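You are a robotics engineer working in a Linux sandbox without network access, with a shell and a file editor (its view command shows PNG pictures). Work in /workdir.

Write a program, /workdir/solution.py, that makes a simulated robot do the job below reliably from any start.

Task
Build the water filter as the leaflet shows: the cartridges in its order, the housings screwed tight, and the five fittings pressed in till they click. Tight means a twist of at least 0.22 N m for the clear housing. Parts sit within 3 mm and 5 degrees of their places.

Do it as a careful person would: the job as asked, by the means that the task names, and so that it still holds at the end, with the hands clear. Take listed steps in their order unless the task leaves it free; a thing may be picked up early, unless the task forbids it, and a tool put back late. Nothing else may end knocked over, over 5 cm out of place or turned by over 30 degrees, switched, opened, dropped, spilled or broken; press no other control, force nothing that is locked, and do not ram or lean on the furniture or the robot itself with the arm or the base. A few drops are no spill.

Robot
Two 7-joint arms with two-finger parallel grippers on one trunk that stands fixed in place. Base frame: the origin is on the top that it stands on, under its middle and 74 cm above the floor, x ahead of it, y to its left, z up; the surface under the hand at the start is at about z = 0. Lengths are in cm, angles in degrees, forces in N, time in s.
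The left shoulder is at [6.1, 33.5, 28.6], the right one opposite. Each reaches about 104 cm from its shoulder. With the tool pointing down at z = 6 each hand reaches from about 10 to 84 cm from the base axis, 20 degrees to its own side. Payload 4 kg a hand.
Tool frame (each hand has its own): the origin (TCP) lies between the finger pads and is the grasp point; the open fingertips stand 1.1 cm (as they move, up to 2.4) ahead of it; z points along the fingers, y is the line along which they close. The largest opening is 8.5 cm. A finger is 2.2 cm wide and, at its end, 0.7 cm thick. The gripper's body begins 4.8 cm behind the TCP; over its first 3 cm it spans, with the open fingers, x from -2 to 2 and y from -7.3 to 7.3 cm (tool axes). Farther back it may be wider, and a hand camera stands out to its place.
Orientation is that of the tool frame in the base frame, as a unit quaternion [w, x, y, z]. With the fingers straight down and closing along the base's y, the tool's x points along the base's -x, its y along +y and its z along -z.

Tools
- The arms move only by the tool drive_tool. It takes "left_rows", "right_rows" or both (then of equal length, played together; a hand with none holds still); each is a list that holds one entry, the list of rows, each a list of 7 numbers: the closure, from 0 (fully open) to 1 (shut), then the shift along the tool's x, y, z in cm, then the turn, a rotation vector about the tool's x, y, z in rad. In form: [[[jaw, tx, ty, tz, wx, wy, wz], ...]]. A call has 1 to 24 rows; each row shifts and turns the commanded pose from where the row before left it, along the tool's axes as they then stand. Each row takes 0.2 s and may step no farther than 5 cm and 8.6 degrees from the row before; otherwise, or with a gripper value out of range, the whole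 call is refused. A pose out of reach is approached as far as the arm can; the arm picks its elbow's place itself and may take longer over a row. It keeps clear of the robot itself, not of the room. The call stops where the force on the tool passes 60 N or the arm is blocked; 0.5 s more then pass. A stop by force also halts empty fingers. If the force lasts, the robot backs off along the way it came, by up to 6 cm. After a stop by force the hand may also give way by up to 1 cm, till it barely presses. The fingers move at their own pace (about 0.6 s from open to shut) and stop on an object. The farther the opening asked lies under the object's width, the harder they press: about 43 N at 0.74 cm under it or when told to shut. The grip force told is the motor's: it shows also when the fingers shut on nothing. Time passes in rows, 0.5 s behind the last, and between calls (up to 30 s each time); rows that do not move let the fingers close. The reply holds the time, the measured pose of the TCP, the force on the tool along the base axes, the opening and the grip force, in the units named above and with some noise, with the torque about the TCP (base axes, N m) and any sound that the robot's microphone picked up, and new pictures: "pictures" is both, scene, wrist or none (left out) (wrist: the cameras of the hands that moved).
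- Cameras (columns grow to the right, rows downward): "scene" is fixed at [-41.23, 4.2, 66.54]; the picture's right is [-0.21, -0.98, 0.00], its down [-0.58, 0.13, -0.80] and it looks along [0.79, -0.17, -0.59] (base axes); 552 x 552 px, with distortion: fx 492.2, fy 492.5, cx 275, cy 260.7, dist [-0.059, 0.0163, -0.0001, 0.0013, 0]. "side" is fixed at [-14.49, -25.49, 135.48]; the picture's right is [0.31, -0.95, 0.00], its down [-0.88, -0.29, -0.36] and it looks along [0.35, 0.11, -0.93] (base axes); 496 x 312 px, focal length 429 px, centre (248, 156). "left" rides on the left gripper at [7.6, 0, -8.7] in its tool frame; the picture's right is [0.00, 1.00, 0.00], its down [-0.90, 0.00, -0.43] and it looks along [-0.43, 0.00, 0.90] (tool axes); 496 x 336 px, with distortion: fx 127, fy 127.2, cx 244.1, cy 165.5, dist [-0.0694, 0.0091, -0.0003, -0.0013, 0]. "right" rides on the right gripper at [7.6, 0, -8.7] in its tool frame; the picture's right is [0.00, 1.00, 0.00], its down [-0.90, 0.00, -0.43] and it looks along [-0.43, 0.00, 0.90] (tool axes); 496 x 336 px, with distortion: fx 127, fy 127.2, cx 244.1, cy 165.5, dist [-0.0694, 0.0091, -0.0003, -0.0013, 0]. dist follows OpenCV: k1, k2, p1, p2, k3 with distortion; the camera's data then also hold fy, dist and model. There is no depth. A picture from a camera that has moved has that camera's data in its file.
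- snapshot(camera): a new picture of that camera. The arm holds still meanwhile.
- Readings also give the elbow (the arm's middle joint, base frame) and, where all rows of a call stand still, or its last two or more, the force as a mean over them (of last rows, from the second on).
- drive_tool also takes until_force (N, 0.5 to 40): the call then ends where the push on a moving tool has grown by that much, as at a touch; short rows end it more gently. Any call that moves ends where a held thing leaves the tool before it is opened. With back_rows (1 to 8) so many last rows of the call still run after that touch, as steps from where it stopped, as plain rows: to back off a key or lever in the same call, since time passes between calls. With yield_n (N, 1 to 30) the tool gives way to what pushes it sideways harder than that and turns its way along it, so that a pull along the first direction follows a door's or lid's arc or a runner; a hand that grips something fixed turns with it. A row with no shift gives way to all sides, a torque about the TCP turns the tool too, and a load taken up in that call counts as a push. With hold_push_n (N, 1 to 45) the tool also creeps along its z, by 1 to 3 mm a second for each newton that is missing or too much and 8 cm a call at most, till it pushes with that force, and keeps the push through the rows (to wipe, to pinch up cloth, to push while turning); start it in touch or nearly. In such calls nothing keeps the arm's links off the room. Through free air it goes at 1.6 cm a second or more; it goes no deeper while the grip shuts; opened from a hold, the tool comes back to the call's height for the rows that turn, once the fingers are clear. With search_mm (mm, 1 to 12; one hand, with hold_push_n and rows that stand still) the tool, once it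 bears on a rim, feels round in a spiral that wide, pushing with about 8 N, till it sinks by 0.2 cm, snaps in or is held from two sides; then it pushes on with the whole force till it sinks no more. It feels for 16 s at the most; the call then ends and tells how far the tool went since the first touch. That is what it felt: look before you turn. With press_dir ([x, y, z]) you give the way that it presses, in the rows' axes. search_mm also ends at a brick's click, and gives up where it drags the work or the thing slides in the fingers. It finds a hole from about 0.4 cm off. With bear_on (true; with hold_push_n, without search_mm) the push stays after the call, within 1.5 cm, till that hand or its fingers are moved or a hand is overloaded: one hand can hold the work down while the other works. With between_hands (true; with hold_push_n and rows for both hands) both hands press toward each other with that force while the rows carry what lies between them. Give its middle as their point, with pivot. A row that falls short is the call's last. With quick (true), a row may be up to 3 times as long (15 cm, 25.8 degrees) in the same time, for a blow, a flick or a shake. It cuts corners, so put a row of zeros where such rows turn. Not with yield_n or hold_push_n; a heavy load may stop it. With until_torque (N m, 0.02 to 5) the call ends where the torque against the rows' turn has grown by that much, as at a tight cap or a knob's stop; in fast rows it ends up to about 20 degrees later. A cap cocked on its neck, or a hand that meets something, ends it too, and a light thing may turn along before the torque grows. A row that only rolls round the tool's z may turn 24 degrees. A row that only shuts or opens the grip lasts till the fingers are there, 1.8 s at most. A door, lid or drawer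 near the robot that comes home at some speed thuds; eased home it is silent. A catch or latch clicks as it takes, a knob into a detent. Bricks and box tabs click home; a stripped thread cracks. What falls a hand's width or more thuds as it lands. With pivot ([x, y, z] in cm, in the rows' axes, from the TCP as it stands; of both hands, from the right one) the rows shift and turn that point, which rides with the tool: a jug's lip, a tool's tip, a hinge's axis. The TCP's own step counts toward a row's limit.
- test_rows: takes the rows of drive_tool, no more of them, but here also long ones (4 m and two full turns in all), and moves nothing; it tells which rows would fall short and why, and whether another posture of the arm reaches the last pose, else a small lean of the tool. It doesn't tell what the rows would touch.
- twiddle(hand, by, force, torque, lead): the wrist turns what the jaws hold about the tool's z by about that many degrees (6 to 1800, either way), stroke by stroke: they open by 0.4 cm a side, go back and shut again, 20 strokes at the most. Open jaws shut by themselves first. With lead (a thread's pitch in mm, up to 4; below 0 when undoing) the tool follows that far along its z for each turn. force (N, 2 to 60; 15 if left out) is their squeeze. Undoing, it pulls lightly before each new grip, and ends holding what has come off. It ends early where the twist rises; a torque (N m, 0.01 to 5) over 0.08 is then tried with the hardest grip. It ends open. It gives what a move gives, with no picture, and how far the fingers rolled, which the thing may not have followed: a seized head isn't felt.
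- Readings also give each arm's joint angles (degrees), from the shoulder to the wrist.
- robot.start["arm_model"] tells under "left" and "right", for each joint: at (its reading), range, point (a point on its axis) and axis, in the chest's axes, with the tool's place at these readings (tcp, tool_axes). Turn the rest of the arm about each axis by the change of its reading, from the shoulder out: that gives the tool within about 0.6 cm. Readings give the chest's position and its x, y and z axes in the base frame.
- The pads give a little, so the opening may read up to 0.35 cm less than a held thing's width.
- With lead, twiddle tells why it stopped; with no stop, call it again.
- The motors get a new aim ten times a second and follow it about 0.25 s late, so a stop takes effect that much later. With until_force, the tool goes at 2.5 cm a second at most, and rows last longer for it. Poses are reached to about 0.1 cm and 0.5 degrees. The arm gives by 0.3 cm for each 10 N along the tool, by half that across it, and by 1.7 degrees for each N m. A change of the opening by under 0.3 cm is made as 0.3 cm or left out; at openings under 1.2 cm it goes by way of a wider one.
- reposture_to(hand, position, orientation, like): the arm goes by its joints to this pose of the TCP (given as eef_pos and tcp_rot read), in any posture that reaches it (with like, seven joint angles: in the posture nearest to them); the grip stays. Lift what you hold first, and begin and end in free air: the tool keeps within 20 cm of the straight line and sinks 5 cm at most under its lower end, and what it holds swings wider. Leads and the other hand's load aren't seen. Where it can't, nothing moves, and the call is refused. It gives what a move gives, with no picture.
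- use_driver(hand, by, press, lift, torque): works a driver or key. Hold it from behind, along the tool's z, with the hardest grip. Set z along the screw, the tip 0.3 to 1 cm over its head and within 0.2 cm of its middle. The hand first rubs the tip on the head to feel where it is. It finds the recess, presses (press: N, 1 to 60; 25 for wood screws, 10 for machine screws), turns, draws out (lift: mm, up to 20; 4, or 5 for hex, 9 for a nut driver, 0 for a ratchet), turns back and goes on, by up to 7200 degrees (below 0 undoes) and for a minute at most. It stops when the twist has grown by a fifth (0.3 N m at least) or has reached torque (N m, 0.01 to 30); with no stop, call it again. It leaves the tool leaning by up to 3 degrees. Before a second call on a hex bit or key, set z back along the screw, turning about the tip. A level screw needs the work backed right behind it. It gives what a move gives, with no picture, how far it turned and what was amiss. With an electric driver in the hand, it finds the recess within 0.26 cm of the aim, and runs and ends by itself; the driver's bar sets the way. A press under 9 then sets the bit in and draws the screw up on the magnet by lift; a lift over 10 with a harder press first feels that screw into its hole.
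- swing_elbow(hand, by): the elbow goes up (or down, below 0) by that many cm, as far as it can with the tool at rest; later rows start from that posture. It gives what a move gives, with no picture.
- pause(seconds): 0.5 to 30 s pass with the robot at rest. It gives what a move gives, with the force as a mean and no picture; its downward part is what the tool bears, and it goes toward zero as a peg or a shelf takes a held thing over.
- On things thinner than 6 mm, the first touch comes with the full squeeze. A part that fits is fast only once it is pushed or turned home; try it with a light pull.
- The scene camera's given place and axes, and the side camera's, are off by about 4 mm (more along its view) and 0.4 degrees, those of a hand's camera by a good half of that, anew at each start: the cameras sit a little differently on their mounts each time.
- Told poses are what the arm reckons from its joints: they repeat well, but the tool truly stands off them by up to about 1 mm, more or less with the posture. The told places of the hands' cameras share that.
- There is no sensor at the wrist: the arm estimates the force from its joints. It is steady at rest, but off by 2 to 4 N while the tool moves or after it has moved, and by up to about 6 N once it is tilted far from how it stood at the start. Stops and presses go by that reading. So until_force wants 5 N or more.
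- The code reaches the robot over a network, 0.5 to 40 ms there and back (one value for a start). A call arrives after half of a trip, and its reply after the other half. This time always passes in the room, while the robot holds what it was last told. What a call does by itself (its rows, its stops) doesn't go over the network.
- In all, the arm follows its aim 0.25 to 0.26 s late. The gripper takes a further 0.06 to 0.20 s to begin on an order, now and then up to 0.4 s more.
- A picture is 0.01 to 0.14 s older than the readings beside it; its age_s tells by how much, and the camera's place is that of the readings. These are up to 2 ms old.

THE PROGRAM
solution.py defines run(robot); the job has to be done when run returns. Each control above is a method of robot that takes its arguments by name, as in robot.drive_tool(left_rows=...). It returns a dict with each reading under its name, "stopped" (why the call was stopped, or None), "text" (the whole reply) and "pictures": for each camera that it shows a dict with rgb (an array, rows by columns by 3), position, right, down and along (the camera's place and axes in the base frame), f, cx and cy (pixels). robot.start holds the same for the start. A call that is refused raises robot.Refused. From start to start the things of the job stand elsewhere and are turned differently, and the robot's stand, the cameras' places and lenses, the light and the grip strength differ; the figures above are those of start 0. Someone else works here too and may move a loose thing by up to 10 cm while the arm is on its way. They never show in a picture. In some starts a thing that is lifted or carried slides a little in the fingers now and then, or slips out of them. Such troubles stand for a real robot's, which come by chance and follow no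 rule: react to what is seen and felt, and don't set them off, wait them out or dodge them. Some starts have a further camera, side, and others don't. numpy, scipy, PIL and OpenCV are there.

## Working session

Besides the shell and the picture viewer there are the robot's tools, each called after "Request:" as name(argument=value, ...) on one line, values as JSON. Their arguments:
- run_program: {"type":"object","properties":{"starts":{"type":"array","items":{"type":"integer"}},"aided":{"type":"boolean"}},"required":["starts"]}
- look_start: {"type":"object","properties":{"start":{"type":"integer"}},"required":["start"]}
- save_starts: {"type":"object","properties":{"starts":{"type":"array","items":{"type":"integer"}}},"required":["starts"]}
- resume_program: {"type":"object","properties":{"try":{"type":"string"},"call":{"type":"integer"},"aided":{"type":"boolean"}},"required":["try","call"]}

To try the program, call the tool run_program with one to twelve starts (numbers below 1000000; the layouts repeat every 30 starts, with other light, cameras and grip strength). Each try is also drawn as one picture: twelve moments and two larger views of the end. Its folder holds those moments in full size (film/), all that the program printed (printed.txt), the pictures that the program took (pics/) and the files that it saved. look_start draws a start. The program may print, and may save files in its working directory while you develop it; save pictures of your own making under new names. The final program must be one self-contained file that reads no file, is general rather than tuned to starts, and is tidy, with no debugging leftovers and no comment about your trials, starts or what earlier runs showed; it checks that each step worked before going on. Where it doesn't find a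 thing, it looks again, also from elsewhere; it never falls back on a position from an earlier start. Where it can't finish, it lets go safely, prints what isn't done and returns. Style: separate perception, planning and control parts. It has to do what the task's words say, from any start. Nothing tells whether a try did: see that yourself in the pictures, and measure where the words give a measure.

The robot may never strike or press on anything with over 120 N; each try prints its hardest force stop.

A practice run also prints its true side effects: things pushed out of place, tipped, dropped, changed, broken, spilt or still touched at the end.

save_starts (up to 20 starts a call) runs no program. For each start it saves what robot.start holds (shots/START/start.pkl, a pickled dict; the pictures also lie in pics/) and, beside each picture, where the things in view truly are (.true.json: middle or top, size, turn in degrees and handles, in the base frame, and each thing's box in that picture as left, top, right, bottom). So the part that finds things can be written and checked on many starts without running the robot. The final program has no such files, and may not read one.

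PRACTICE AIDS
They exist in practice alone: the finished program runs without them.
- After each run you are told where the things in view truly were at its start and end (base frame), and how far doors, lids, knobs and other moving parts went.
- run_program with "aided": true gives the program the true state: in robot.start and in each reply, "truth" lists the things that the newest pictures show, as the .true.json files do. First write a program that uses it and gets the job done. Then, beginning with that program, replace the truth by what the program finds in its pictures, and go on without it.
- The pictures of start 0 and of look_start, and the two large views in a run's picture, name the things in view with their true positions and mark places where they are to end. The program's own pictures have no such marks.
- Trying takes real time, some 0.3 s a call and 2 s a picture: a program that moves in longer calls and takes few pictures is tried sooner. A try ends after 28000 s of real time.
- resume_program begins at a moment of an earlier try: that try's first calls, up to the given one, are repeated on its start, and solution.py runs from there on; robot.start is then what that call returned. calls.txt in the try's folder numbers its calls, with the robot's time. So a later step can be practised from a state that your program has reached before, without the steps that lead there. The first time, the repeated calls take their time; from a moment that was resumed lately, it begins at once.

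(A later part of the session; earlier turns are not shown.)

```bash
cd /workdir/dev; cat src/h_pilot.py src/g_rig.py
```

```text
def other(hand):
    return HANDS[1 - HANDS.index(hand)]


class Pilot:
    """Moves the hands through free room and takes pictures."""

    def __init__(self, rig, world):
        self.rig, self.world = rig, world
        self.held = {hand: None for hand in HANDS}
        self.in_hand = {hand: np.eye(4) for hand in HANDS}
        self.bumps = []

    def solids(self, hand=None):
        """What a hand has to keep clear of, the other arm's column included but not its links."""
        columns = [Balls(self.rig.arms[h].column, 0.5) for h in HANDS if h != hand]
        unknown = [] if self.world.surveyed or hand is None else [Block(np.eye(4), (-200, -200, 0), (200, 200, 11.5))]
        return self.world.solids(without=self.held.values()) + columns + unknown

    def surroundings(self, hand):
        body = self.rig.body(other(hand))
        links = len(Arm.LINKS)
        return self.solids(hand) + [Balls(body[1:links], 1.5), Balls(body[links:], 1.5)]

    def moving_body(self, hand, opening=None):
        """The hand and its load, in the tool's frame."""
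        body = hand_balls(max(self.rig.opening(hand), opening or 0))
        if self.held[hand] is None:
            return body
        skin = apply(self.in_hand[hand], self.held[hand].shape.hull[::2])
        return np.concatenate([body, np.c_[skin, np.zeros(len(skin))]])

    def plan(self, hand, goals, costs, tails=None, opening=None):
        rig = self.rig
        return find_path(rig.arms[hand], self.surroundings(hand), rig.joints(hand), rig.tool(hand),
                         self.moving_body(hand, opening), goals, costs, tails)

    def follow(self, hand, path, opening=None):
        """Plays a path, in shorter stretches near the walls. Leaves off where the elbow goes another way."""
        arm, poses = self.rig.arms[hand], path.poses
        while len(poses) > 1:
            joints = [self.rig.joints(hand)]
            for target in poses[1:]:
                joints.append(arm.follow(joints[-1], target)[0])
            joints = np.array(joints)
            if poses is not path.poses and (arm.spare(joints).min() < DEG or
                                            link_gap(arm, self.surroundings(hand), joints).min() < 0):
                return
            room = gaps(self.world.walls(), arm.link_balls(joints), 40.0, bench=False).min(1)
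            rows = max(3, np.argmin(np.r_[room > 1.5 * np.arange(len(room)) - 3, False]) - 1)
            reply = self.rig.drive(hand, poses[:rows + 1], opening)
            self.dbg = getattr(self, "dbg", []) + [(hand, poses[:rows + 1], joints[:rows + 1], self.rig.joints(hand), self.rig.joints(other(hand)))]  #DBG
            if reply["stopped"]:
                self.bumps.append(self.rig.tool(hand)[:3, 3])
                raise Trouble(f"the {hand} arm was stopped on its way: {reply['stopped']}")
            poses = poses[rows:]

    def go(self, hand, goals, costs, tails=None, opening=None):
        """Takes the hand to the best of the goals and tells which that is."""
        rig, arm = self.rig, self.rig.arms[hand]

        def onward(q, tool):
            return find_path(arm, self.solids(hand), q, tool, self.moving_body(hand, opening), goals, costs, tails)

        wanted = arm.link_balls(arm.solve(goals[:3], np.zeros(len(goals[:3]))))[:, 2:]
        self.make_room(other(hand), np.concatenate([*wanted, *moved(goals[:3], PALM)]), 5.0)
        remedies = [self.clear_way, self.raise_elbow, self.clear_way, self.detour, self.clear_way, self.reposture,
                    self.detour, self.clear_way]
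        untried = iter(remedies)
        for _ in range(len(remedies) + 2):
            path = self.plan(hand, goals, costs, tails, opening)
            if path is not None:
                self.follow(hand, path, opening)
                if rig.miss(hand, goals[path.goal]) < 0.8:
                    return path.goal
            elif not any(remedy(hand, goals[0], onward) for remedy in untried):
                break
        arm.dead_ends.append(arm.wrist(goals))
        raise NoWay(f"the {hand} hand finds no way")

    def clear_way(self, hand, goal, onward):
        """Moves the other arm away from the path that this one would take if it were alone."""
        path = onward(self.rig.joints(hand), self.rig.tool(hand))
        if path is None:
            return False
        swept = self.rig.arms[hand].body(path.joints[::2], FULL_OPENING)
        return self.make_room(other(hand), np.concatenate(swept[:, np.r_[2:len(Arm.LINKS), -18:0]]), 6.0)

    def make_room(self, hand, wanted, enough):
        """Moves an idle arm away from the balls that the other one is going to fill. Tells whether it did."""
        arm, reach = self.rig.arms[hand], 18.0
        claim = [Balls(wanted)]
        now = gaps(claim, self.rig.body(hand)[2:], reach, bench=False).min()
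        if now > enough:
            return False
        tools = resting_poses(arm)
        bodies = arm.body(arm.solve(tools, np.zeros(len(tools))), FULL_OPENING)[:, 2:]
        room = gaps(claim, bodies, reach, bench=False).min(1)
        return self.go_best(hand, tools, np.where(room > now + 1, 0.8 * (reach - room), np.inf))

    def go_best(self, hand, tools, costs):
        """Goes to a good one of these poses, if there is a plain path. Tells whether it did."""
        order, costs = pick_goals(self.rig.arms[hand], self.surroundings(hand), self.rig.tool(hand),
                                  self.moving_body(hand), tools, costs, len(tools))
        for first in range(0, len(order), 20):
            path = self.plan(hand, tools[order[first:first + 20]], costs[first:first + 20])
            if path is not None:
                self.follow(hand, path)
                return True
        return False

    def way_points(self, hand, goal):
        """Free poses from which a goal might be reached, high ones near it first."""
        arm = self.rig.arms[hand]
        height, inward, yaw = grid((17, 26), (0, 9, 18), np.arange(4) * np.pi / 2)
        homeward = unit((arm.shoulder - goal[:3, 3]) * [1, 1, 0])
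        near = goal[:3, 3] * [1, 1, 0] + np.outer(height, EZ) + np.outer(inward, homeward)
        tools = np.concatenate([pose(near, tool_rotation(yaw + yaw_and_tilt(goal)[0])), resting_poses(arm)])
        order, _ = pick_goals(arm, self.solids(hand), goal, self.moving_body(hand), tools, np.zeros(len(tools)), 60)
        return tools[order]

    def detour(self, hand, goal, onward):
        """Goes to a pose from which there is a path to the goal, or else just backs away."""
        rig, arm = self.rig, self.rig.arms[hand]
        for tool in self.way_points(hand, goal)[::4]:
            path = find_path(arm, self.solids(hand), rig.joints(hand), rig.tool(hand), self.moving_body(hand),
                             tool[None], np.zeros(1))
            if path is not None and onward(path.joints[-1], tool) is not None:
                self.clear_way(hand, tool, lambda *_: path)
                if self.go_best(hand, tool[None], np.zeros(1)):
                    return True
        tools = resting_poses(arm)
        return self.go_best(hand, tools, np.where(norm((tools - rig.tool(hand))[:, :3, 3]) > 10, 0, np.inf))

    def raise_elbow(self, hand, *_):
        arm, q = self.rig.arms[hand], self.rig.joints(hand)
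        swept = arm.solve(np.tile(self.rig.tool(hand), (8, 1, 1)), np.linspace(arm.swivel(q), 0, 8))
        room = link_gap(arm, self.surroundings(hand), swept)
        rise = np.diff(arm.link_balls(swept[[0, -1]])[:, 5, 2])[0]
        worthwhile = rise > 1.0 and room.min() > min(1.0, room[0] - 0.1)
        if worthwhile:
            self.rig.call("swing_elbow", hand=hand, by=float(rise))
        return worthwhile

    def reposture(self, hand, goal, onward):
        """Unwinds the arm's joints in free air, into a posture from which there is a path to the goal."""
        rig, arm = self.rig, self.rig.arms[hand]
        tools = np.repeat(self.way_points(hand, goal), 3, 0)
        fresh = arm.solve(tools, np.resize([0, -25 * DEG, 25 * DEG], len(tools)))
        costs = np.abs(fresh - rig.joints(hand)).max(1) + strain(arm, fresh) + 0.02 * np.arange(len(tools))
        solids, body, tries = self.surroundings(hand), self.moving_body(hand), 0
        for i in np.argsort(costs):
            swept = np.linspace(rig.joints(hand), fresh[i], 30)
            room = np.minimum(link_gap(arm, solids, swept), gaps(solids, moved(arm.forward(swept), body)).min(1))
            if room.min() > 2.5 and tries < 15:
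                tries += 1
                if onward(arm.follow(fresh[i], tools[i])[0], tools[i]) is not None:
                    x, y, z, w = Rotation.from_matrix(tools[i, :3, :3]).as_quat()
                    rig.call("reposture_to", hand=hand, position=tools[i, :3, 3].tolist(), orientation=[w, x, y, z],
                             like=np.degrees(fresh[i]).tolist())
                    return True
        return False

    def look(self, target, distance, hands=HANDS, earlier=(), yaw=None, opening=None):
        """Brings a hand's camera to a point and takes a picture."""
        tools, costs = looking_poses(self.solids(), target, distance, earlier, yaw)
        offers = []
        for hand in hands:
            order, each = pick_goals(self.rig.arms[hand], self.solids(hand), self.rig.tool(hand),
                                     self.moving_body(hand, opening), tools, costs)
            if len(order):
                trip = 0.03 * norm(self.rig.tool(hand)[:3, 3] - target)
                offers.append((each.min() + trip, hand, tools[order], each))
        if not offers:
            raise NoWay("no camera can be brought there")
        _, hand, goals, each = min(offers, key=lambda offer: offer[0])
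        self.go(hand, goals, each, opening=opening)
        return self.view(hand)

    def view(self, hand):
        thing = self.held[hand]
        load = None if thing is None else moved(self.held_pose(hand), BULKS[thing.kind].balls())
        return self.rig.view(hand, load=load)

    def held_pose(self, hand):
        return self.rig.tool(hand) @ self.in_hand[hand]
# ======================================================================================
# Control: the robot
# ======================================================================================

class Trouble(Exception):
    """A step that didn't go as planned."""


class NoWay(Trouble):
    """There is no free path or no room for a hand."""


class Rig:
    """The robot's controls, in terms of poses, and its newest readings."""

    def __init__(self, robot):
        self.robot, self.state = robot, dict(robot.start)
        self.arms = {h: Arm(robot.start["arm_model"][h], np.array(robot.start["chest position"])) for h in HANDS}
        self.asked = {h: FULL_OPENING for h in HANDS}
        self.mounts = {h: np.eye(4) for h in HANDS}
        self.clicks = 0
        self.bench = np.c_[box_points((0, -50), (56, 50), 2.0), np.zeros(28 * 50)]

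    def call(self, control, **arguments):
        try:
            reply = getattr(self.robot, control)(**arguments)
        except self.robot.Refused as refusal:
            raise Trouble(f"{control} was refused: {refusal}")
        self.state.update(reply)
        self.clicks += any(line.startswith("heard") and ("snap" in line or "click" in line)
                           for line in reply.get("text", "").splitlines())
        return reply

    def tool(self, hand):
        w, *xyz = self.state[f"{hand}_tcp_rot"]
        return pose(self.state[f"{hand}_eef_pos"], Rotation.from_quat([*xyz, w]).as_matrix())

    def joints(self, hand):
        return np.radians(self.state[f"{hand}_joint angles"])

    def opening(self, hand):
        return min(self.state[f"{hand}_gripper_width"], FULL_OPENING)

    def force(self, hand):
        return np.array(self.state[f"{hand}_force"])

    def twist(self, hand):
        return self.state[f"{hand}_wrist_torque"][2]

    def body(self, hand):
        return np.concatenate([self.arms[hand].link_balls(self.joints(hand)),
                               moved(self.tool(hand), hand_balls(self.opening(hand)))])

    def view(self, camera, picture=None, load=None):
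        picture = picture or self.call("snapshot", camera=camera)["pictures"][camera]
        blockers = [MAST_FOOT, MAST_POLE]
        for hand in HANDS:
            body = self.body(hand)
            blockers += [self.arms[hand].column, body[:-len(CAMERA_BODY)] if hand == camera else body]
        if load is not None:
            eye = np.r_[picture["position"], 0]
            blockers.append(eye + (load - eye) * (1 + 1.5 * load[:, 3] / norm((load - eye)[:, :3]))[:, None])
        view = View(picture, np.concatenate(blockers), self.bench, camera)
        view.frame = view.told @ self.mounts.get(camera, np.eye(4))
        return view

    def drive(self, hand, poses, opening=None, **options):
        """Plays a chain of poses that begins at the tool's, one row for each step. Gives the last reply."""
        if opening is not None:
            self.asked[hand] = float(np.clip(opening, 0, FULL_OPENING))
        steps = inverse(poses[:-1]) @ poses[1:]
        rows = np.c_[np.full(len(steps), 1 - self.asked[hand] / FULL_OPENING), steps[:, :3, 3],
                     to_rotvec(steps[:, :3, :3])]
        for part in np.array_split(rows, -(-len(rows) // 24)):
            reply = self.call("drive_tool", **{f"{hand}_rows": [part.tolist()]}, **options)
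            if reply["stopped"]:
                break
        return reply

    def line(self, hand, goal, opening=None, step=ROW_STEP, **options):
        return self.drive(hand, resample([self.tool(hand), goal], step), opening, **options)

    def stand(self, hand, rows=1, opening=None, **options):
        return self.drive(hand, np.tile(np.eye(4), (rows + 1, 1, 1)), opening, **options)

    def grip(self, hand, opening):
        self.stand(hand, opening=opening)
        return self.opening(hand)

    def shift(self, hand, by, **options):
        return self.line(hand, shifted(self.tool(hand), by), **options)

    def tip_height(self, hand):
        fingers = moved(self.tool(hand), finger_balls(self.opening(hand)))
        return (fingers[:, 2] - fingers[:, 3]).min()

    def miss(self, hand, goal):
        """How far the tool stands from a pose; a degree counts as a fifth of a cm."""
        return rows_needed(np.array([self.tool(hand), goal]), 1.0, 5 * DEG)[0]
```

```bash
cd /workdir/dev; cat src/j_builder.py
```

```text
class Builder:
    """Takes the parts to their seats, makes them fast and checks them."""

    ROUNDS = 12
    TOUCH, MOST_PUSH, TIGHT = 7.0, 52.0, 0.42

    def __init__(self, rig, pilot, scout, world):
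        self.rig, self.pilot, self.scout, self.world = rig, pilot, scout, world
        self.current, self.widths, self.clicks_before, self.pressed_along = None, {}, 0, np.zeros(3)

    def install(self, seat):
        """Works on one seat till its part is fast. After a mishap it clears up and goes on from what it finds."""
        for _ in range(self.ROUNDS):
            try:
                self.clear_up()
                if seat.thing is None:
                    self.bring(seat)
                if seat.thing is not None:
                    self.fasten(seat)
                    seat.done = True
                    return
            except (Trouble, ValueError, IndexError) as trouble:
                print(f"{seat.name}: {trouble}")
                isinstance(trouble, Trouble) or print(__import__("traceback").format_exc()[-500:])  #DBG

    def clear_up(self):
        """Frees the hands: what they still hold is put down on the bench, and what they lost is looked for."""
        rig, pilot = self.rig, self.pilot
        for hand, thing in pilot.held.items():
            if thing is not None and self.holding(hand):
                rig.shift(hand, stance_of(self.world, replace(thing, at=pilot.held_pose(hand))).rise * EZ)
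                try:
                    self.put_aside(hand)
                except NoWay as trouble:
                    print(f"the {thing.kind} stays in the hand: {trouble}")
            elif thing is not None:
                thing.at, pilot.held[hand] = pilot.held_pose(hand), None
                pilot.bumps.clear()
                rig.shift(hand, 5 * EZ)
                self.scout.look_for(thing)
        while pilot.bumps:
            self.scout.look_around(pilot.bumps.pop())

    def finish(self):
        """Leaves nothing in the hands: what finds no better place is lowered where it is."""
        try:
            self.clear_up()
        finally:
            for hand in HANDS:
                if self.pilot.held[hand] is not None:
                    self.rig.shift(hand, (0.2 - self.rig.tip_height(hand)) * EZ, step=0.4, until_force=self.TOUCH)
                    self.let_go(hand, self.widths[hand])

    def holding(self, hand):
        return abs(self.rig.opening(hand) - self.widths[hand]) < min(0.5, 0.6 * self.widths[hand])

    # ---- taking a part

    def choose(self, seat):
        """The loose part that is easiest to bring to the seat; one that is already under way comes first."""
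        world = self.world
        if not world.loose(seat.kind):
            self.scout.survey()
        things = [self.current] if self.current in world.loose(seat.kind) else world.loose(seat.kind)
        for direct_only in (True, False):
            offers = [(plan_move(self.rig.arms, world, thing, seat, direct_only), thing) for thing in things]
            offers = [offer for offer in offers if offer[0]]
            if offers:
                move, self.current = min(offers, key=lambda offer: offer[0].costs[0])
                return self.current, move
        self.current = None
        for thing in things:
            self.scout.locate(thing, self.scout.pair(thing.centre, 18))
        raise Trouble("no grip is free" if things else "it can't be found")

    def bring(self, seat):
        """Takes a part to its seat, or to a stop-over on the way there."""
        if not any(self.pilot.held.values()):
            thing, move = self.choose(seat)
            move = self.take(thing, seat, move)
            if move.stopover:
                return self.put_down(move.hand, [move.stopover])
        self.insert(max(HANDS, key=lambda hand: self.pilot.held[hand] is not None), seat)

    def take(self, thing, seat, move):
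        """Measures a part from close by and grips it. Gives the move as it stands after these looks."""
        rig, pilot = self.rig, self.pilot
        eye = apply(way_out(thing.at @ move.tools[0], move.widths[0]), CAMERA_AT)
        views = self.scout.glance(thing.centre, 16, (move.hand,), earlier=[eye], opening=move.openings[0])
        if views:
            self.scout.locate(thing, views)
        for _ in range(3):
            move, planned = plan_move(rig.arms, self.world, thing, seat), thing.at
            if move is None:
                raise Trouble("no grip is free")
            tools = planned @ move.tools
            tails = np.stack([tools, shifted(tools, stance_of(self.world, thing).rise * EZ)], 1)
            k = self.come_before(move.hand, tools, move.costs, move.widths, move.openings, tails)
            views = views[-2:] + [pilot.view(move.hand)]
            self.scout.locate(thing, views)
            if thing.kind != "tap" and (thing.kind not in FACES or lean(planned) > 10 * DEG):
                thing.at = thing.at @ spun(heading((inverse(thing.at) @ planned)[:3, 0]))
            if norm(apply(thing.at, thing.shape.hull) - apply(planned, thing.shape.hull)).max() < 0.5:
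                LOG(f"    take {thing.kind} {move.hand} cost {move.costs[k]:.1f} pitch {np.degrees(np.arccos(-move.tools[k][2, 2])):.0f} width {move.widths[k]} open {move.openings[k]:.1f} via {move.stopover and move.stopover.at[:3, 3]}")  #DBG
                self.close_in(move.hand, thing.at @ move.tools[k])
                if thing.kind == "seal":
                    rig.shift(move.hand, 0.4 * rig.tool(move.hand)[:3, 2], step=0.1, until_force=5)
                self.grasp(move.hand, thing, move.tools[k], move.widths[k])
                self.lift(move.hand, stance_of(self.world, thing).rise)
                return move
        raise Trouble("the part's place stays unsure")

    def come_before(self, hand, tools, costs, widths, openings, tails):
        """Brings the open hand before the best of these tool poses and tells which that is."""
        k = self.pilot.go(hand, way_out(tools, widths), costs, tails, openings[0])
        if abs(self.rig.opening(hand) - openings[k]) > 0.15:
            self.rig.grip(hand, openings[k])
        return k

    def close_in(self, hand, goal):
        """Moves along the fingers to the goal; backs out if they meet something on the way."""
        rig, start = self.rig, self.rig.tool(hand)
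        depth = (goal - start)[:3, 3] @ goal[:3, 2]
        rig.line(hand, goal @ pose((0.3 - depth) * EZ))
        for short, step in ((1.2, 0.5), (0.0, 0.25)):
            if rig.line(hand, goal @ pose(-short * EZ), step=step, until_force=self.TOUCH + 1)["stopped"]:
                break
        if norm((rig.tool(hand) - goal)[:3, 3]) > 0.3:
            rig.line(hand, start)
            raise Trouble("the fingers met something")

    def grasp(self, hand, thing, grip, width):
        """Closes the fingers. The pads set the part square between them; the rest is as it was measured."""
        rig = self.rig
        self.widths[hand] = width
        rig.grip(hand, 0.0)
        LOG(f"    grasp width {rig.opening(hand):.2f} of {width:.2f} error {(inverse(thing.at @ grip) @ rig.tool(hand))[:3, 3]} force {rig.force(hand)} grip {rig.state[hand + '_grip_force']}")  #DBG
        if not self.holding(hand):
            self.let_go(hand, width)
            raise Trouble("the grip missed")
        offset = inverse(rig.tool(hand)) @ thing.at @ grip
        squared = pose(offset[:3, 3] * [1, 0, 1], about(EY, to_rotvec(offset[:3, :3])[1]))
        self.pilot.held[hand], self.pilot.in_hand[hand] = thing, squared @ inverse(grip)
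        thing.built = False

    def lift(self, hand, height):
        reply = self.rig.shift(hand, height * EZ, step=1.2)
        if reply["stopped"] or not self.holding(hand):
            raise Trouble("the part slipped as it was lifted")

    def let_go(self, hand, width, opening=None):
        """Opens the fingers and draws them back. What they held stays where it is."""
        rig, thing = self.rig, self.pilot.held[hand]
        if thing is not None:
            thing.at, self.pilot.held[hand] = self.pilot.held_pose(hand), None
        rig.grip(hand, opening or width + 1.0)
        rig.line(hand, way_out(rig.tool(hand), width), step=1.5)

    # ---- setting a part down

    def carry(self, hand, stance):
        """Takes the held part to just over a stance, turned about its axis as suits the arm."""
        rig, width = self.rig, self.widths[hand]
        spins = np.arange(30) * 12 * DEG
        tools = np.tile(spun(spins) @ inverse(self.pilot.in_hand[hand]), (2, 1, 1, 1))
        grips = Grips(tools, np.outer([0, 5], np.ones(30)), np.full(2, width), width + np.array([1.6, 0.8]))
        solids = self.pilot.solids(hand)
        for raised in (0, 0.15, 0.3, 0.55, 1.0):
            higher = replace(stance, at=shifted(stance.at, raised * EZ), tilt=np.pi)
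            costs = stance_costs(rig.arms[hand], solids, grips, higher)
            if np.isfinite(costs).any():
                break
        costs = costs + facing_cost(stance.faces, spins)
        order = np.argsort(costs.min(0))[:min(16, np.isfinite(costs.min(0)).sum())]
        if not len(order):
            raise NoWay("the hand has no room there")
        tools = stance.at @ tools[0, order]
        k = self.pilot.go(hand, shifted(tools, stance.rise * EZ), costs.min(0)[order], tools[:, None])
        return grips.openings[costs[:, order[k]].argmin()]

    def sink(self, hand, height, floor, step=0.2, aside=np.zeros(3)):
        """Lowers the held part's origin to a height, as far as the fingertips allow. Tells whether it touched."""
        drop = min(self.pilot.held_pose(hand)[2, 3] - height, self.rig.tip_height(hand) - floor)
        if drop < 0.03:
            return False
        stopped = self.rig.shift(hand, aside - drop * EZ, step=step, until_force=self.TOUCH)["stopped"]
        if not self.holding(hand):
            raise Trouble("the part slipped out")
        return bool(stopped)

    def put_down(self, hand, stances):
        """Sets the held part on the bench in the first of these stances that the arm can get to."""
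        thing = self.pilot.held[hand]
        for stance in stances:
            try:
                opening = self.carry(hand, stance)
            except NoWay:
                continue
            self.check_grip(hand, self.pilot.view(hand))
            self.rig.line(hand, self.squared_up(hand, shifted(stance.at, 3.0 * EZ)))
            low = apply(stance.at, thing.shape.hull)[:, 2].min()
            if not self.sink(hand, stance.at[2, 3] + 0.6, stance.floor, 0.5):
                self.sink(hand, stance.at[2, 3] - low - 0.3, stance.floor)
            self.let_go(hand, self.widths[hand], opening)
            thing.at = shifted(thing.at, -apply(thing.at, thing.shape.hull)[:, 2].min() * EZ)
            return
        raise NoWay("there is no place to put it down")

    def put_aside(self, hand):
        thing = replace(self.pilot.held[hand], at=self.pilot.held_pose(hand))
        self.put_down(hand, (stance for rest in rests_on_the_way(thing.kind) for stance in
                             stopovers(self.world, self.pilot.solids(), [self.rig.arms[hand]], thing, rest, 6)))

    def squared_up(self, hand, at):
        """The tool's pose that puts the held part's origin and axis on those of a pose, with the least turn."""
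        now = self.pilot.held_pose(hand)
        return pose(at[:3, 3], swing(now[:3, 2], at[:3, 2]) @ now[:3, :3]) @ inverse(self.pilot.in_hand[hand])

    def check_grip(self, hand, view):
        """Finds in the hand's own picture whether the part has slid or swung between the pads."""
        pilot, tool, shape = self.pilot, self.rig.tool(hand), self.pilot.held[hand].shape
        pads = apply(tool, (tip_reach(self.widths[hand]) - 0.6) * EZ)
        at = pilot.held_pose(hand)
        sideways = 0.2 * (pilot.held[hand].kind == "knob")
        same, support = fit(shape, at, [view], [0, sideways, 0, 0, 0, 0], tool[:3, :3], pads, (2, 1.5))
        slid, better = fit(shape, same, [view], [0.15, 0, 0.6, 0, 0.15, 0], tool[:3, :3], pads, (7, 4, 2.5, 1.5))
        change = inverse(tool @ pose(apply(inverse(tool), pads))) @ slid @ inverse(at) @ tool @ pose(apply(inverse(tool), pads))  #DBG
        LOG(f"    in hand {support:.2f} free {better:.2f} change {change[:3, 3]} pitch {np.degrees(to_rotvec(change[:3, :3])[1]):.1f} width {self.rig.opening(hand)}")  #DBG
        pilot.in_hand[hand] = inverse(tool) @ (slid if better > 1.35 * support + 0.05 else same)

    def insert(self, hand, seat):
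        """Measures the seat, lines the held part up over it and lowers it in."""
        rig, pilot, scout, world = self.rig, self.pilot, self.scout, self.world
        thing, fitting = pilot.held[hand], FITS[seat.kind]
        self.clicks_before, self.pressed_along = rig.clicks, np.zeros(3)
        for _ in range(3):
            views = scout.pair(world.pose_of(seat, fitting.entry)[:3, 3], 16, (hand,))
            self.check_grip(hand, views[-1])
            scout.track_manifold(views)
            opening = self.carry(hand, seat_stance(world, seat))
            views.append(pilot.view(hand))
            self.check_grip(hand, views[-1])
            if scout.track_manifold(views[-1:]) < 0.6:
                break
        scout.track_manifold(views)
        self.thread_on(hand, seat, scout.mouth(seat, views))
        seat.thing, thing.built, thing.at = thing, True, pilot.held_pose(hand)
        if seat.kind != "housing":
            self.let_go(hand, self.widths[hand], opening)

    def thread_on(self, hand, seat, mouth):
        """Lowers the held part through its seat's mouth to where it is let go."""
        rig, fitting, foot = self.rig, FITS[seat.kind], lambda: self.pilot.held_pose(hand)[:3, 3]
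        bottom = fitting.home + 0.3 if seat.kind in PORTS else fitting.release - 0.3
        rig.line(hand, self.squared_up(hand, pose(mouth + (fitting.entry + 1.4) * EZ)))
        for height in (fitting.entry + 0.9, fitting.entry + 0.4):
            self.sink(hand, height, fitting.fingers, 0.5, (mouth - foot()) * [1, 1, 0])
        LOG(f"    lined up {(foot() - mouth)} lean {np.degrees(lean(self.pilot.held_pose(hand))):.1f}")  #DBG
        aside = (mouth - foot()) * [1, 1, 0]
        for tries_left in (3, 2, 1, 0):
            touched = self.sink(hand, max(fitting.entry - 0.8, bottom), fitting.fingers, 0.15, aside)
            LOG(f"    entered {touched} {(foot() - mouth)} force {rig.force(hand)}")  #DBG
            held_up = touched or rig.tip_height(hand) > fitting.fingers + 0.2
            if not held_up or foot()[2] < max(fitting.entry - 0.45, fitting.release + 0.2):
                break
            if not tries_left:
                raise Trouble("it doesn't find the way onto its seat")
            self.feel_for_mouth(hand, seat, mouth)
            aside = np.zeros(3)
        if seat.kind not in PORTS:
            aside = (self.world.pose_of(seat, 0.0)[:3, 3] - mouth) * (fitting.mouth is TUBE_END)
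            self.sink(hand, fitting.release + 0.6, fitting.fingers, 0.45, aside)
        touched = self.sink(hand, bottom, fitting.fingers)
        LOG(f"    down {foot() - self.world.pose_of(seat, 0.0)[:3, 3]} force {rig.force(hand)} tips {rig.tip_height(hand):.2f}")  #DBG
        if foot()[2] > (min(fitting.release + 0.8, fitting.drop) if touched else fitting.drop):
            raise Trouble("it doesn't go down onto its seat")

    def feel_for_mouth(self, hand, seat, mouth):
        """The part bears on a rim. It feels round for the way in, but hops on a tube, which would sway along."""
        rig, foot = self.rig, lambda: self.pilot.held_pose(hand)[:3, 3]
        if FITS[seat.kind].mouth is not TUBE_END:
            rig.stand(hand, 3, hold_push_n=10, search_mm=4, press_dir=(-rig.tool(hand)[2, :3]).tolist())
            return
        chances, drift, level = Chances(mouth), np.zeros(3), foot()[2]
        chances.rule_out(foot())
        rig.shift(hand, 0.7 * EZ)
        origin, aim = shifted(rig.tool(hand), -foot()), foot()
        for _ in range(25):
            here, there = aim * [1, 1, 0], chances.likeliest() - drift
            hop = [aim] + [place + (level + height) * EZ for place, height in (
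                (here, 0.45), (here, 0.45), (there, 0.45), (there, 0.2), (there, 0.0), (there, -0.15), (there, -0.3))]
            stopped, aim = rig.drive(hand, shifted(origin, np.array(hop)))["stopped"], hop[-1]
            LOG(f"    hop {_} aim {(there - mouth)[:2]} landed {(foot() - mouth)} force {rig.force(hand)[2]}")  #DBG
            if stopped or not self.holding(hand):
                raise Trouble("the part slipped on the tube's end")
            if foot()[2] < level - 0.15:
                return
            chances.rule_out(foot())
            drift += 0.3 * ((foot() - there) * [1, 1, 0] - drift)
            level = foot()[2]

    # ---- making a part fast

    def fasten(self, seat):
        if seat.kind == "housing":
            self.screw(seat)
        elif seat.kind in PORTS:
            self.click_in(seat)
        elif seat.kind != "seal" or not any(self.press(seat) and self.scout.sits(seat) for _ in range(4)):
            self.inspect(seat)

    def inspect(self, seat, views=()):
        """Checks in pictures that the part is on its seat. If it isn't, it counts as loose again."""
        thing, axis = seat.thing, self.world.pose_of(seat, 0.0)[:2, 3]
        seated, seen = self.scout.confirm(seat, list(views))
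        if seated:
            return
        if seen and norm(thing.at[:2, 3] - axis) < 0.8 and not plan_move(self.rig.arms, self.world, thing, seat):
            raise Trouble("it sits askew")
        seat.thing, thing.built = None, False
        if not seen:
            self.scout.look_for(thing)
        raise Trouble("it isn't on its seat")

    def click_in(self, seat):
        """Turns a fitting as the leaflet shows and presses it till it clicks."""
        if seat.kind in FACES:
            self.face(seat)
        if self.rig.clicks == self.clicks_before:
            self.press(seat)
        self.inspect(seat)
        if self.rig.clicks == self.clicks_before:
            raise Trouble("no click was heard")

    def reach_for(self, thing, grips, stances, extra=0.0):
        """Brings a hand round a part, or onto it, in a grip that suits all these stances of the part."""
        offers = []
        for hand in HANDS:
            solids = self.world.solids(without=[thing]) + [Balls(self.rig.arms[other(hand)].column, 0.5)]
            costs = extra + np.max([stance_costs(self.rig.arms[hand], solids, grips, stance) for stance in stances], 0)
            trip = 0.03 * norm(self.rig.tool(hand)[:3, 3] - thing.centre)
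            offers.append((costs.min(initial=np.inf) + trip, hand, costs))
        least, hand, costs = min(offers, key=lambda offer: offer[0])
        if not np.isfinite(least):
            raise NoWay("no hand has room there")
        g, a = np.unravel_index(np.argsort(costs, None)[:min(20, np.isfinite(costs).sum())], costs.shape)
        tails = np.stack([stance.at @ grips.tools[g, a] for stance in stances], 1)
        k = self.come_before(hand, tails[:, 0], costs[g, a], grips.widths[g], grips.openings[g], tails)
        self.close_in(hand, tails[k, 0])
        return hand, grips.tools[g[k], a[k]], grips.widths[g[k]]

    def face(self, seat):
        """Turns a fitting that stands loose in its port till it faces as the leaflet shows."""
        rig, world, thing, faces, fitting = self.rig, self.world, seat.thing, FACES[seat.kind], FITS[seat.kind]
        for _ in range(6):
            views = self.scout.pair(apply(thing.at, min(thing.shape.hull[:, 2].max(), 8.0) * EZ), 14)
            self.inspect(seat, views)
            thing.at = facing(seat.kind, thing.at, views)
            angle = -wrap(faces * world.spin_of(thing)) / faces
            LOG(f"    face {seat.kind} off by {np.degrees(angle):.1f}")  #DBG
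            if abs(angle) < 2.5 * DEG or rig.clicks > self.clicks_before:
                return
            start = Stance(world.pose_of(seat, fitting.home + 0.15) @ spun(world.spin_of(thing)), fitting.fingers, 0.0)
            grips = shortlist(grips_of(seat.kind), start, start)
            for share in (1, 0.6, 0.35, 0.2):
                stances = [replace(start, at=start.at @ spun(a))
                           for a in np.linspace(0, share * angle, 2 + int(abs(share * angle) / (25 * DEG)))]
                try:
                    hand, grip, width = self.reach_for(thing, grips, stances)
                except NoWay:
                    continue
                self.grasp(hand, replace(thing, at=start.at), grip, width)
                turn = start.at @ spun(np.linspace(0, share * angle, 12)) @ inverse(start.at)
                rig.drive(hand, resample(turn @ rig.tool(hand)))
                thing.at = self.pilot.held_pose(hand)
                self.let_go(hand, width)
                break

    def press(self, seat):
        """Pushes a part home with the fingertips, harder step by step. Tells whether it got there."""
        rig, thing, fitting, ring = self.rig, seat.thing, FITS[seat.kind], seat.kind == "seal"
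        grips = presses_of(seat.kind)
        spin = spun(self.world.spin_of(thing))
        above, home = (self.world.pose_of(seat, z) @ spin for z in (fitting.release + 0.6, fitting.home))
        again = 12 * np.abs((home @ grips.tools)[..., :3, 1] @ self.pressed_along)
        stances = [Stance(at, 0.0, 0.0) for at in (above, shifted(above if ring else home, 0.3 * EZ))]
        hand, grip, width = self.reach_for(thing, grips, stances, again)
        start, goal = rig.tool(hand), home @ grip
        self.pressed_along = start[:3, 1]
        rig.line(hand, shifted(goal, -0.3 * EZ), step=0.2, until_force=self.TOUCH)
        idle, most = rig.force(hand)[2], 36.0 if ring else self.MOST_PUSH
        for step in range(14):
            push, off = rig.force(hand)[2] - idle, (rig.tool(hand) - goal)[:3, 3]
            LOG(f"    press push {push:.0f} off {off} w {rig.opening(hand)} clicks {rig.clicks - self.clicks_before}")  #DBG
            spread = rig.opening(hand) - width
            arrived = off[2] < 0.12 and push > 10 and spread < 0.3 if ring else rig.clicks > self.clicks_before
            if arrived or push > most - 3 or off[2] < -0.45 or spread > 0.55:
                break
            down, along = min(7 if ring else 11, most - push) * -EZ, rig.tool(hand)[:3, 2]
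            aim = shifted(rig.tool(hand), 0.02 * (down + (down @ along) * along) - 0.7 * off * [1, 1, 0])
            wiggle = ring * (push > 10) * (-1) ** (step // 2) * 7 * DEG
            if rig.line(hand, turned(aim, about(EZ, wiggle), home[:3, 3]))["stopped"]:
                break
        rig.shift(hand, (0.04 * rig.force(hand)[2] + 0.2) * EZ)
        if ring:
            rig.grip(hand, width + 1.6)
        rig.shift(hand, max((start - rig.tool(hand))[2, 3], 0.3) * EZ)
        rig.line(hand, way_out(start, width), step=1.5)
        return arrived

    def screw(self, seat):
        """Runs a housing down its thread and tightens it. One that doesn't get down is unscrewed and taken off."""
        rig, pilot, thing, fitting = self.rig, self.pilot, seat.thing, FITS[seat.kind]
        hand = next((hand for hand in HANDS if pilot.held[hand] is thing), None)
        if hand is None:
            stance = Stance(self.world.pose_of(seat, thing.at[2, 3]), fitting.fingers, 0.0, DEG)
            hand, _, self.widths[hand] = self.reach_for(thing, shortlist(grips_of("housing"), stance, stance), [stance])
        width, pilot.held[hand] = self.widths[hand], None
        for _ in range(3):
            stopped = rig.call("twiddle", hand=hand, by=1200, force=25, torque=0.15, lead=3)["stopped"]
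            if stopped:
                break
        tight = bool(stopped) and rig.opening(hand) > width and self.tighten(hand, width)
        if rig.opening(hand) < width / 2:
            seat.thing, thing.built, pilot.held[hand] = None, False, thing
            raise Trouble("it has left the fingers")
        rig.grip(hand, width + 0.8)
        thing.at = self.world.pose_of(seat, self.feel_level(hand, fitting.home + LID_TOP) - LID_TOP)
        LOG(f"    housing tight {tight} foot {thing.at[2, 3]:.2f}")  #DBG
        if thing.at[2, 3] > fitting.home + 0.35:
            rig.call("twiddle", hand=hand, by=-1300, force=45, lead=-3)
            if self.holding(hand):
                seat.thing, thing.built, pilot.held[hand] = None, False, thing
                pilot.in_hand[hand] = inverse(rig.tool(hand)) @ self.world.pose_of(seat, rig.tip_height(hand) - 9.8)
                raise Trouble("it doesn't run down its thread")
        self.let_go(hand, width)
        if not tight or thing.at[2, 3] > fitting.home + 0.35:
            raise Trouble("it isn't down and tight")

    def feel_level(self, hand, expected):
        """Lowers the fingertips till they touch, and lifts them again. Gives the height of the touch."""
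        rig = self.rig
        rig.shift(hand, (expected - 0.6 - rig.tip_height(hand)) * EZ, step=0.12, until_force=self.TOUCH)
        level = rig.tip_height(hand)
        rig.shift(hand, 0.6 * EZ)
        return level

    def tighten(self, hand, width):
        """Turns in small steps till the twist is well over what counts as tight; a push keeps the manifold still."""
        rig, arm = self.rig, self.rig.arms[hand]

        def roll(angle):
            rig.drive(hand, spun(np.linspace(0, angle, int(abs(angle) / ROW_ROLL) + 2)))
            return rig.twist(hand)

        for _ in range(4):
            spare = arm.limits[6, 1] - rig.joints(hand)[6] * np.sign(arm.axes[6].sum())
            roll(min(spare - 80 * DEG, 0) - 20 * DEG)
            idle, twists = np.mean([roll(4 * DEG) for _ in range(5)]), [0.0, 0.0]
            rig.grip(hand, 0.0)
            if not self.holding(hand):
                break
            rig.shift(hand, -1.0 * EZ)
            while len(twists) < 14 and np.mean(twists[-3:]) < self.TIGHT:
                twists.append(roll(4 * DEG) - idle)
            LOG(f"    twists {np.array(twists[2:])} idle {idle:.2f} force {rig.force(hand)}")  #DBG
            rig.shift(hand, 1.0 * EZ, opening=width + 1.5)
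            if np.mean(twists[-3:]) > 0.7 * self.TIGHT:
                return True
        return False
```

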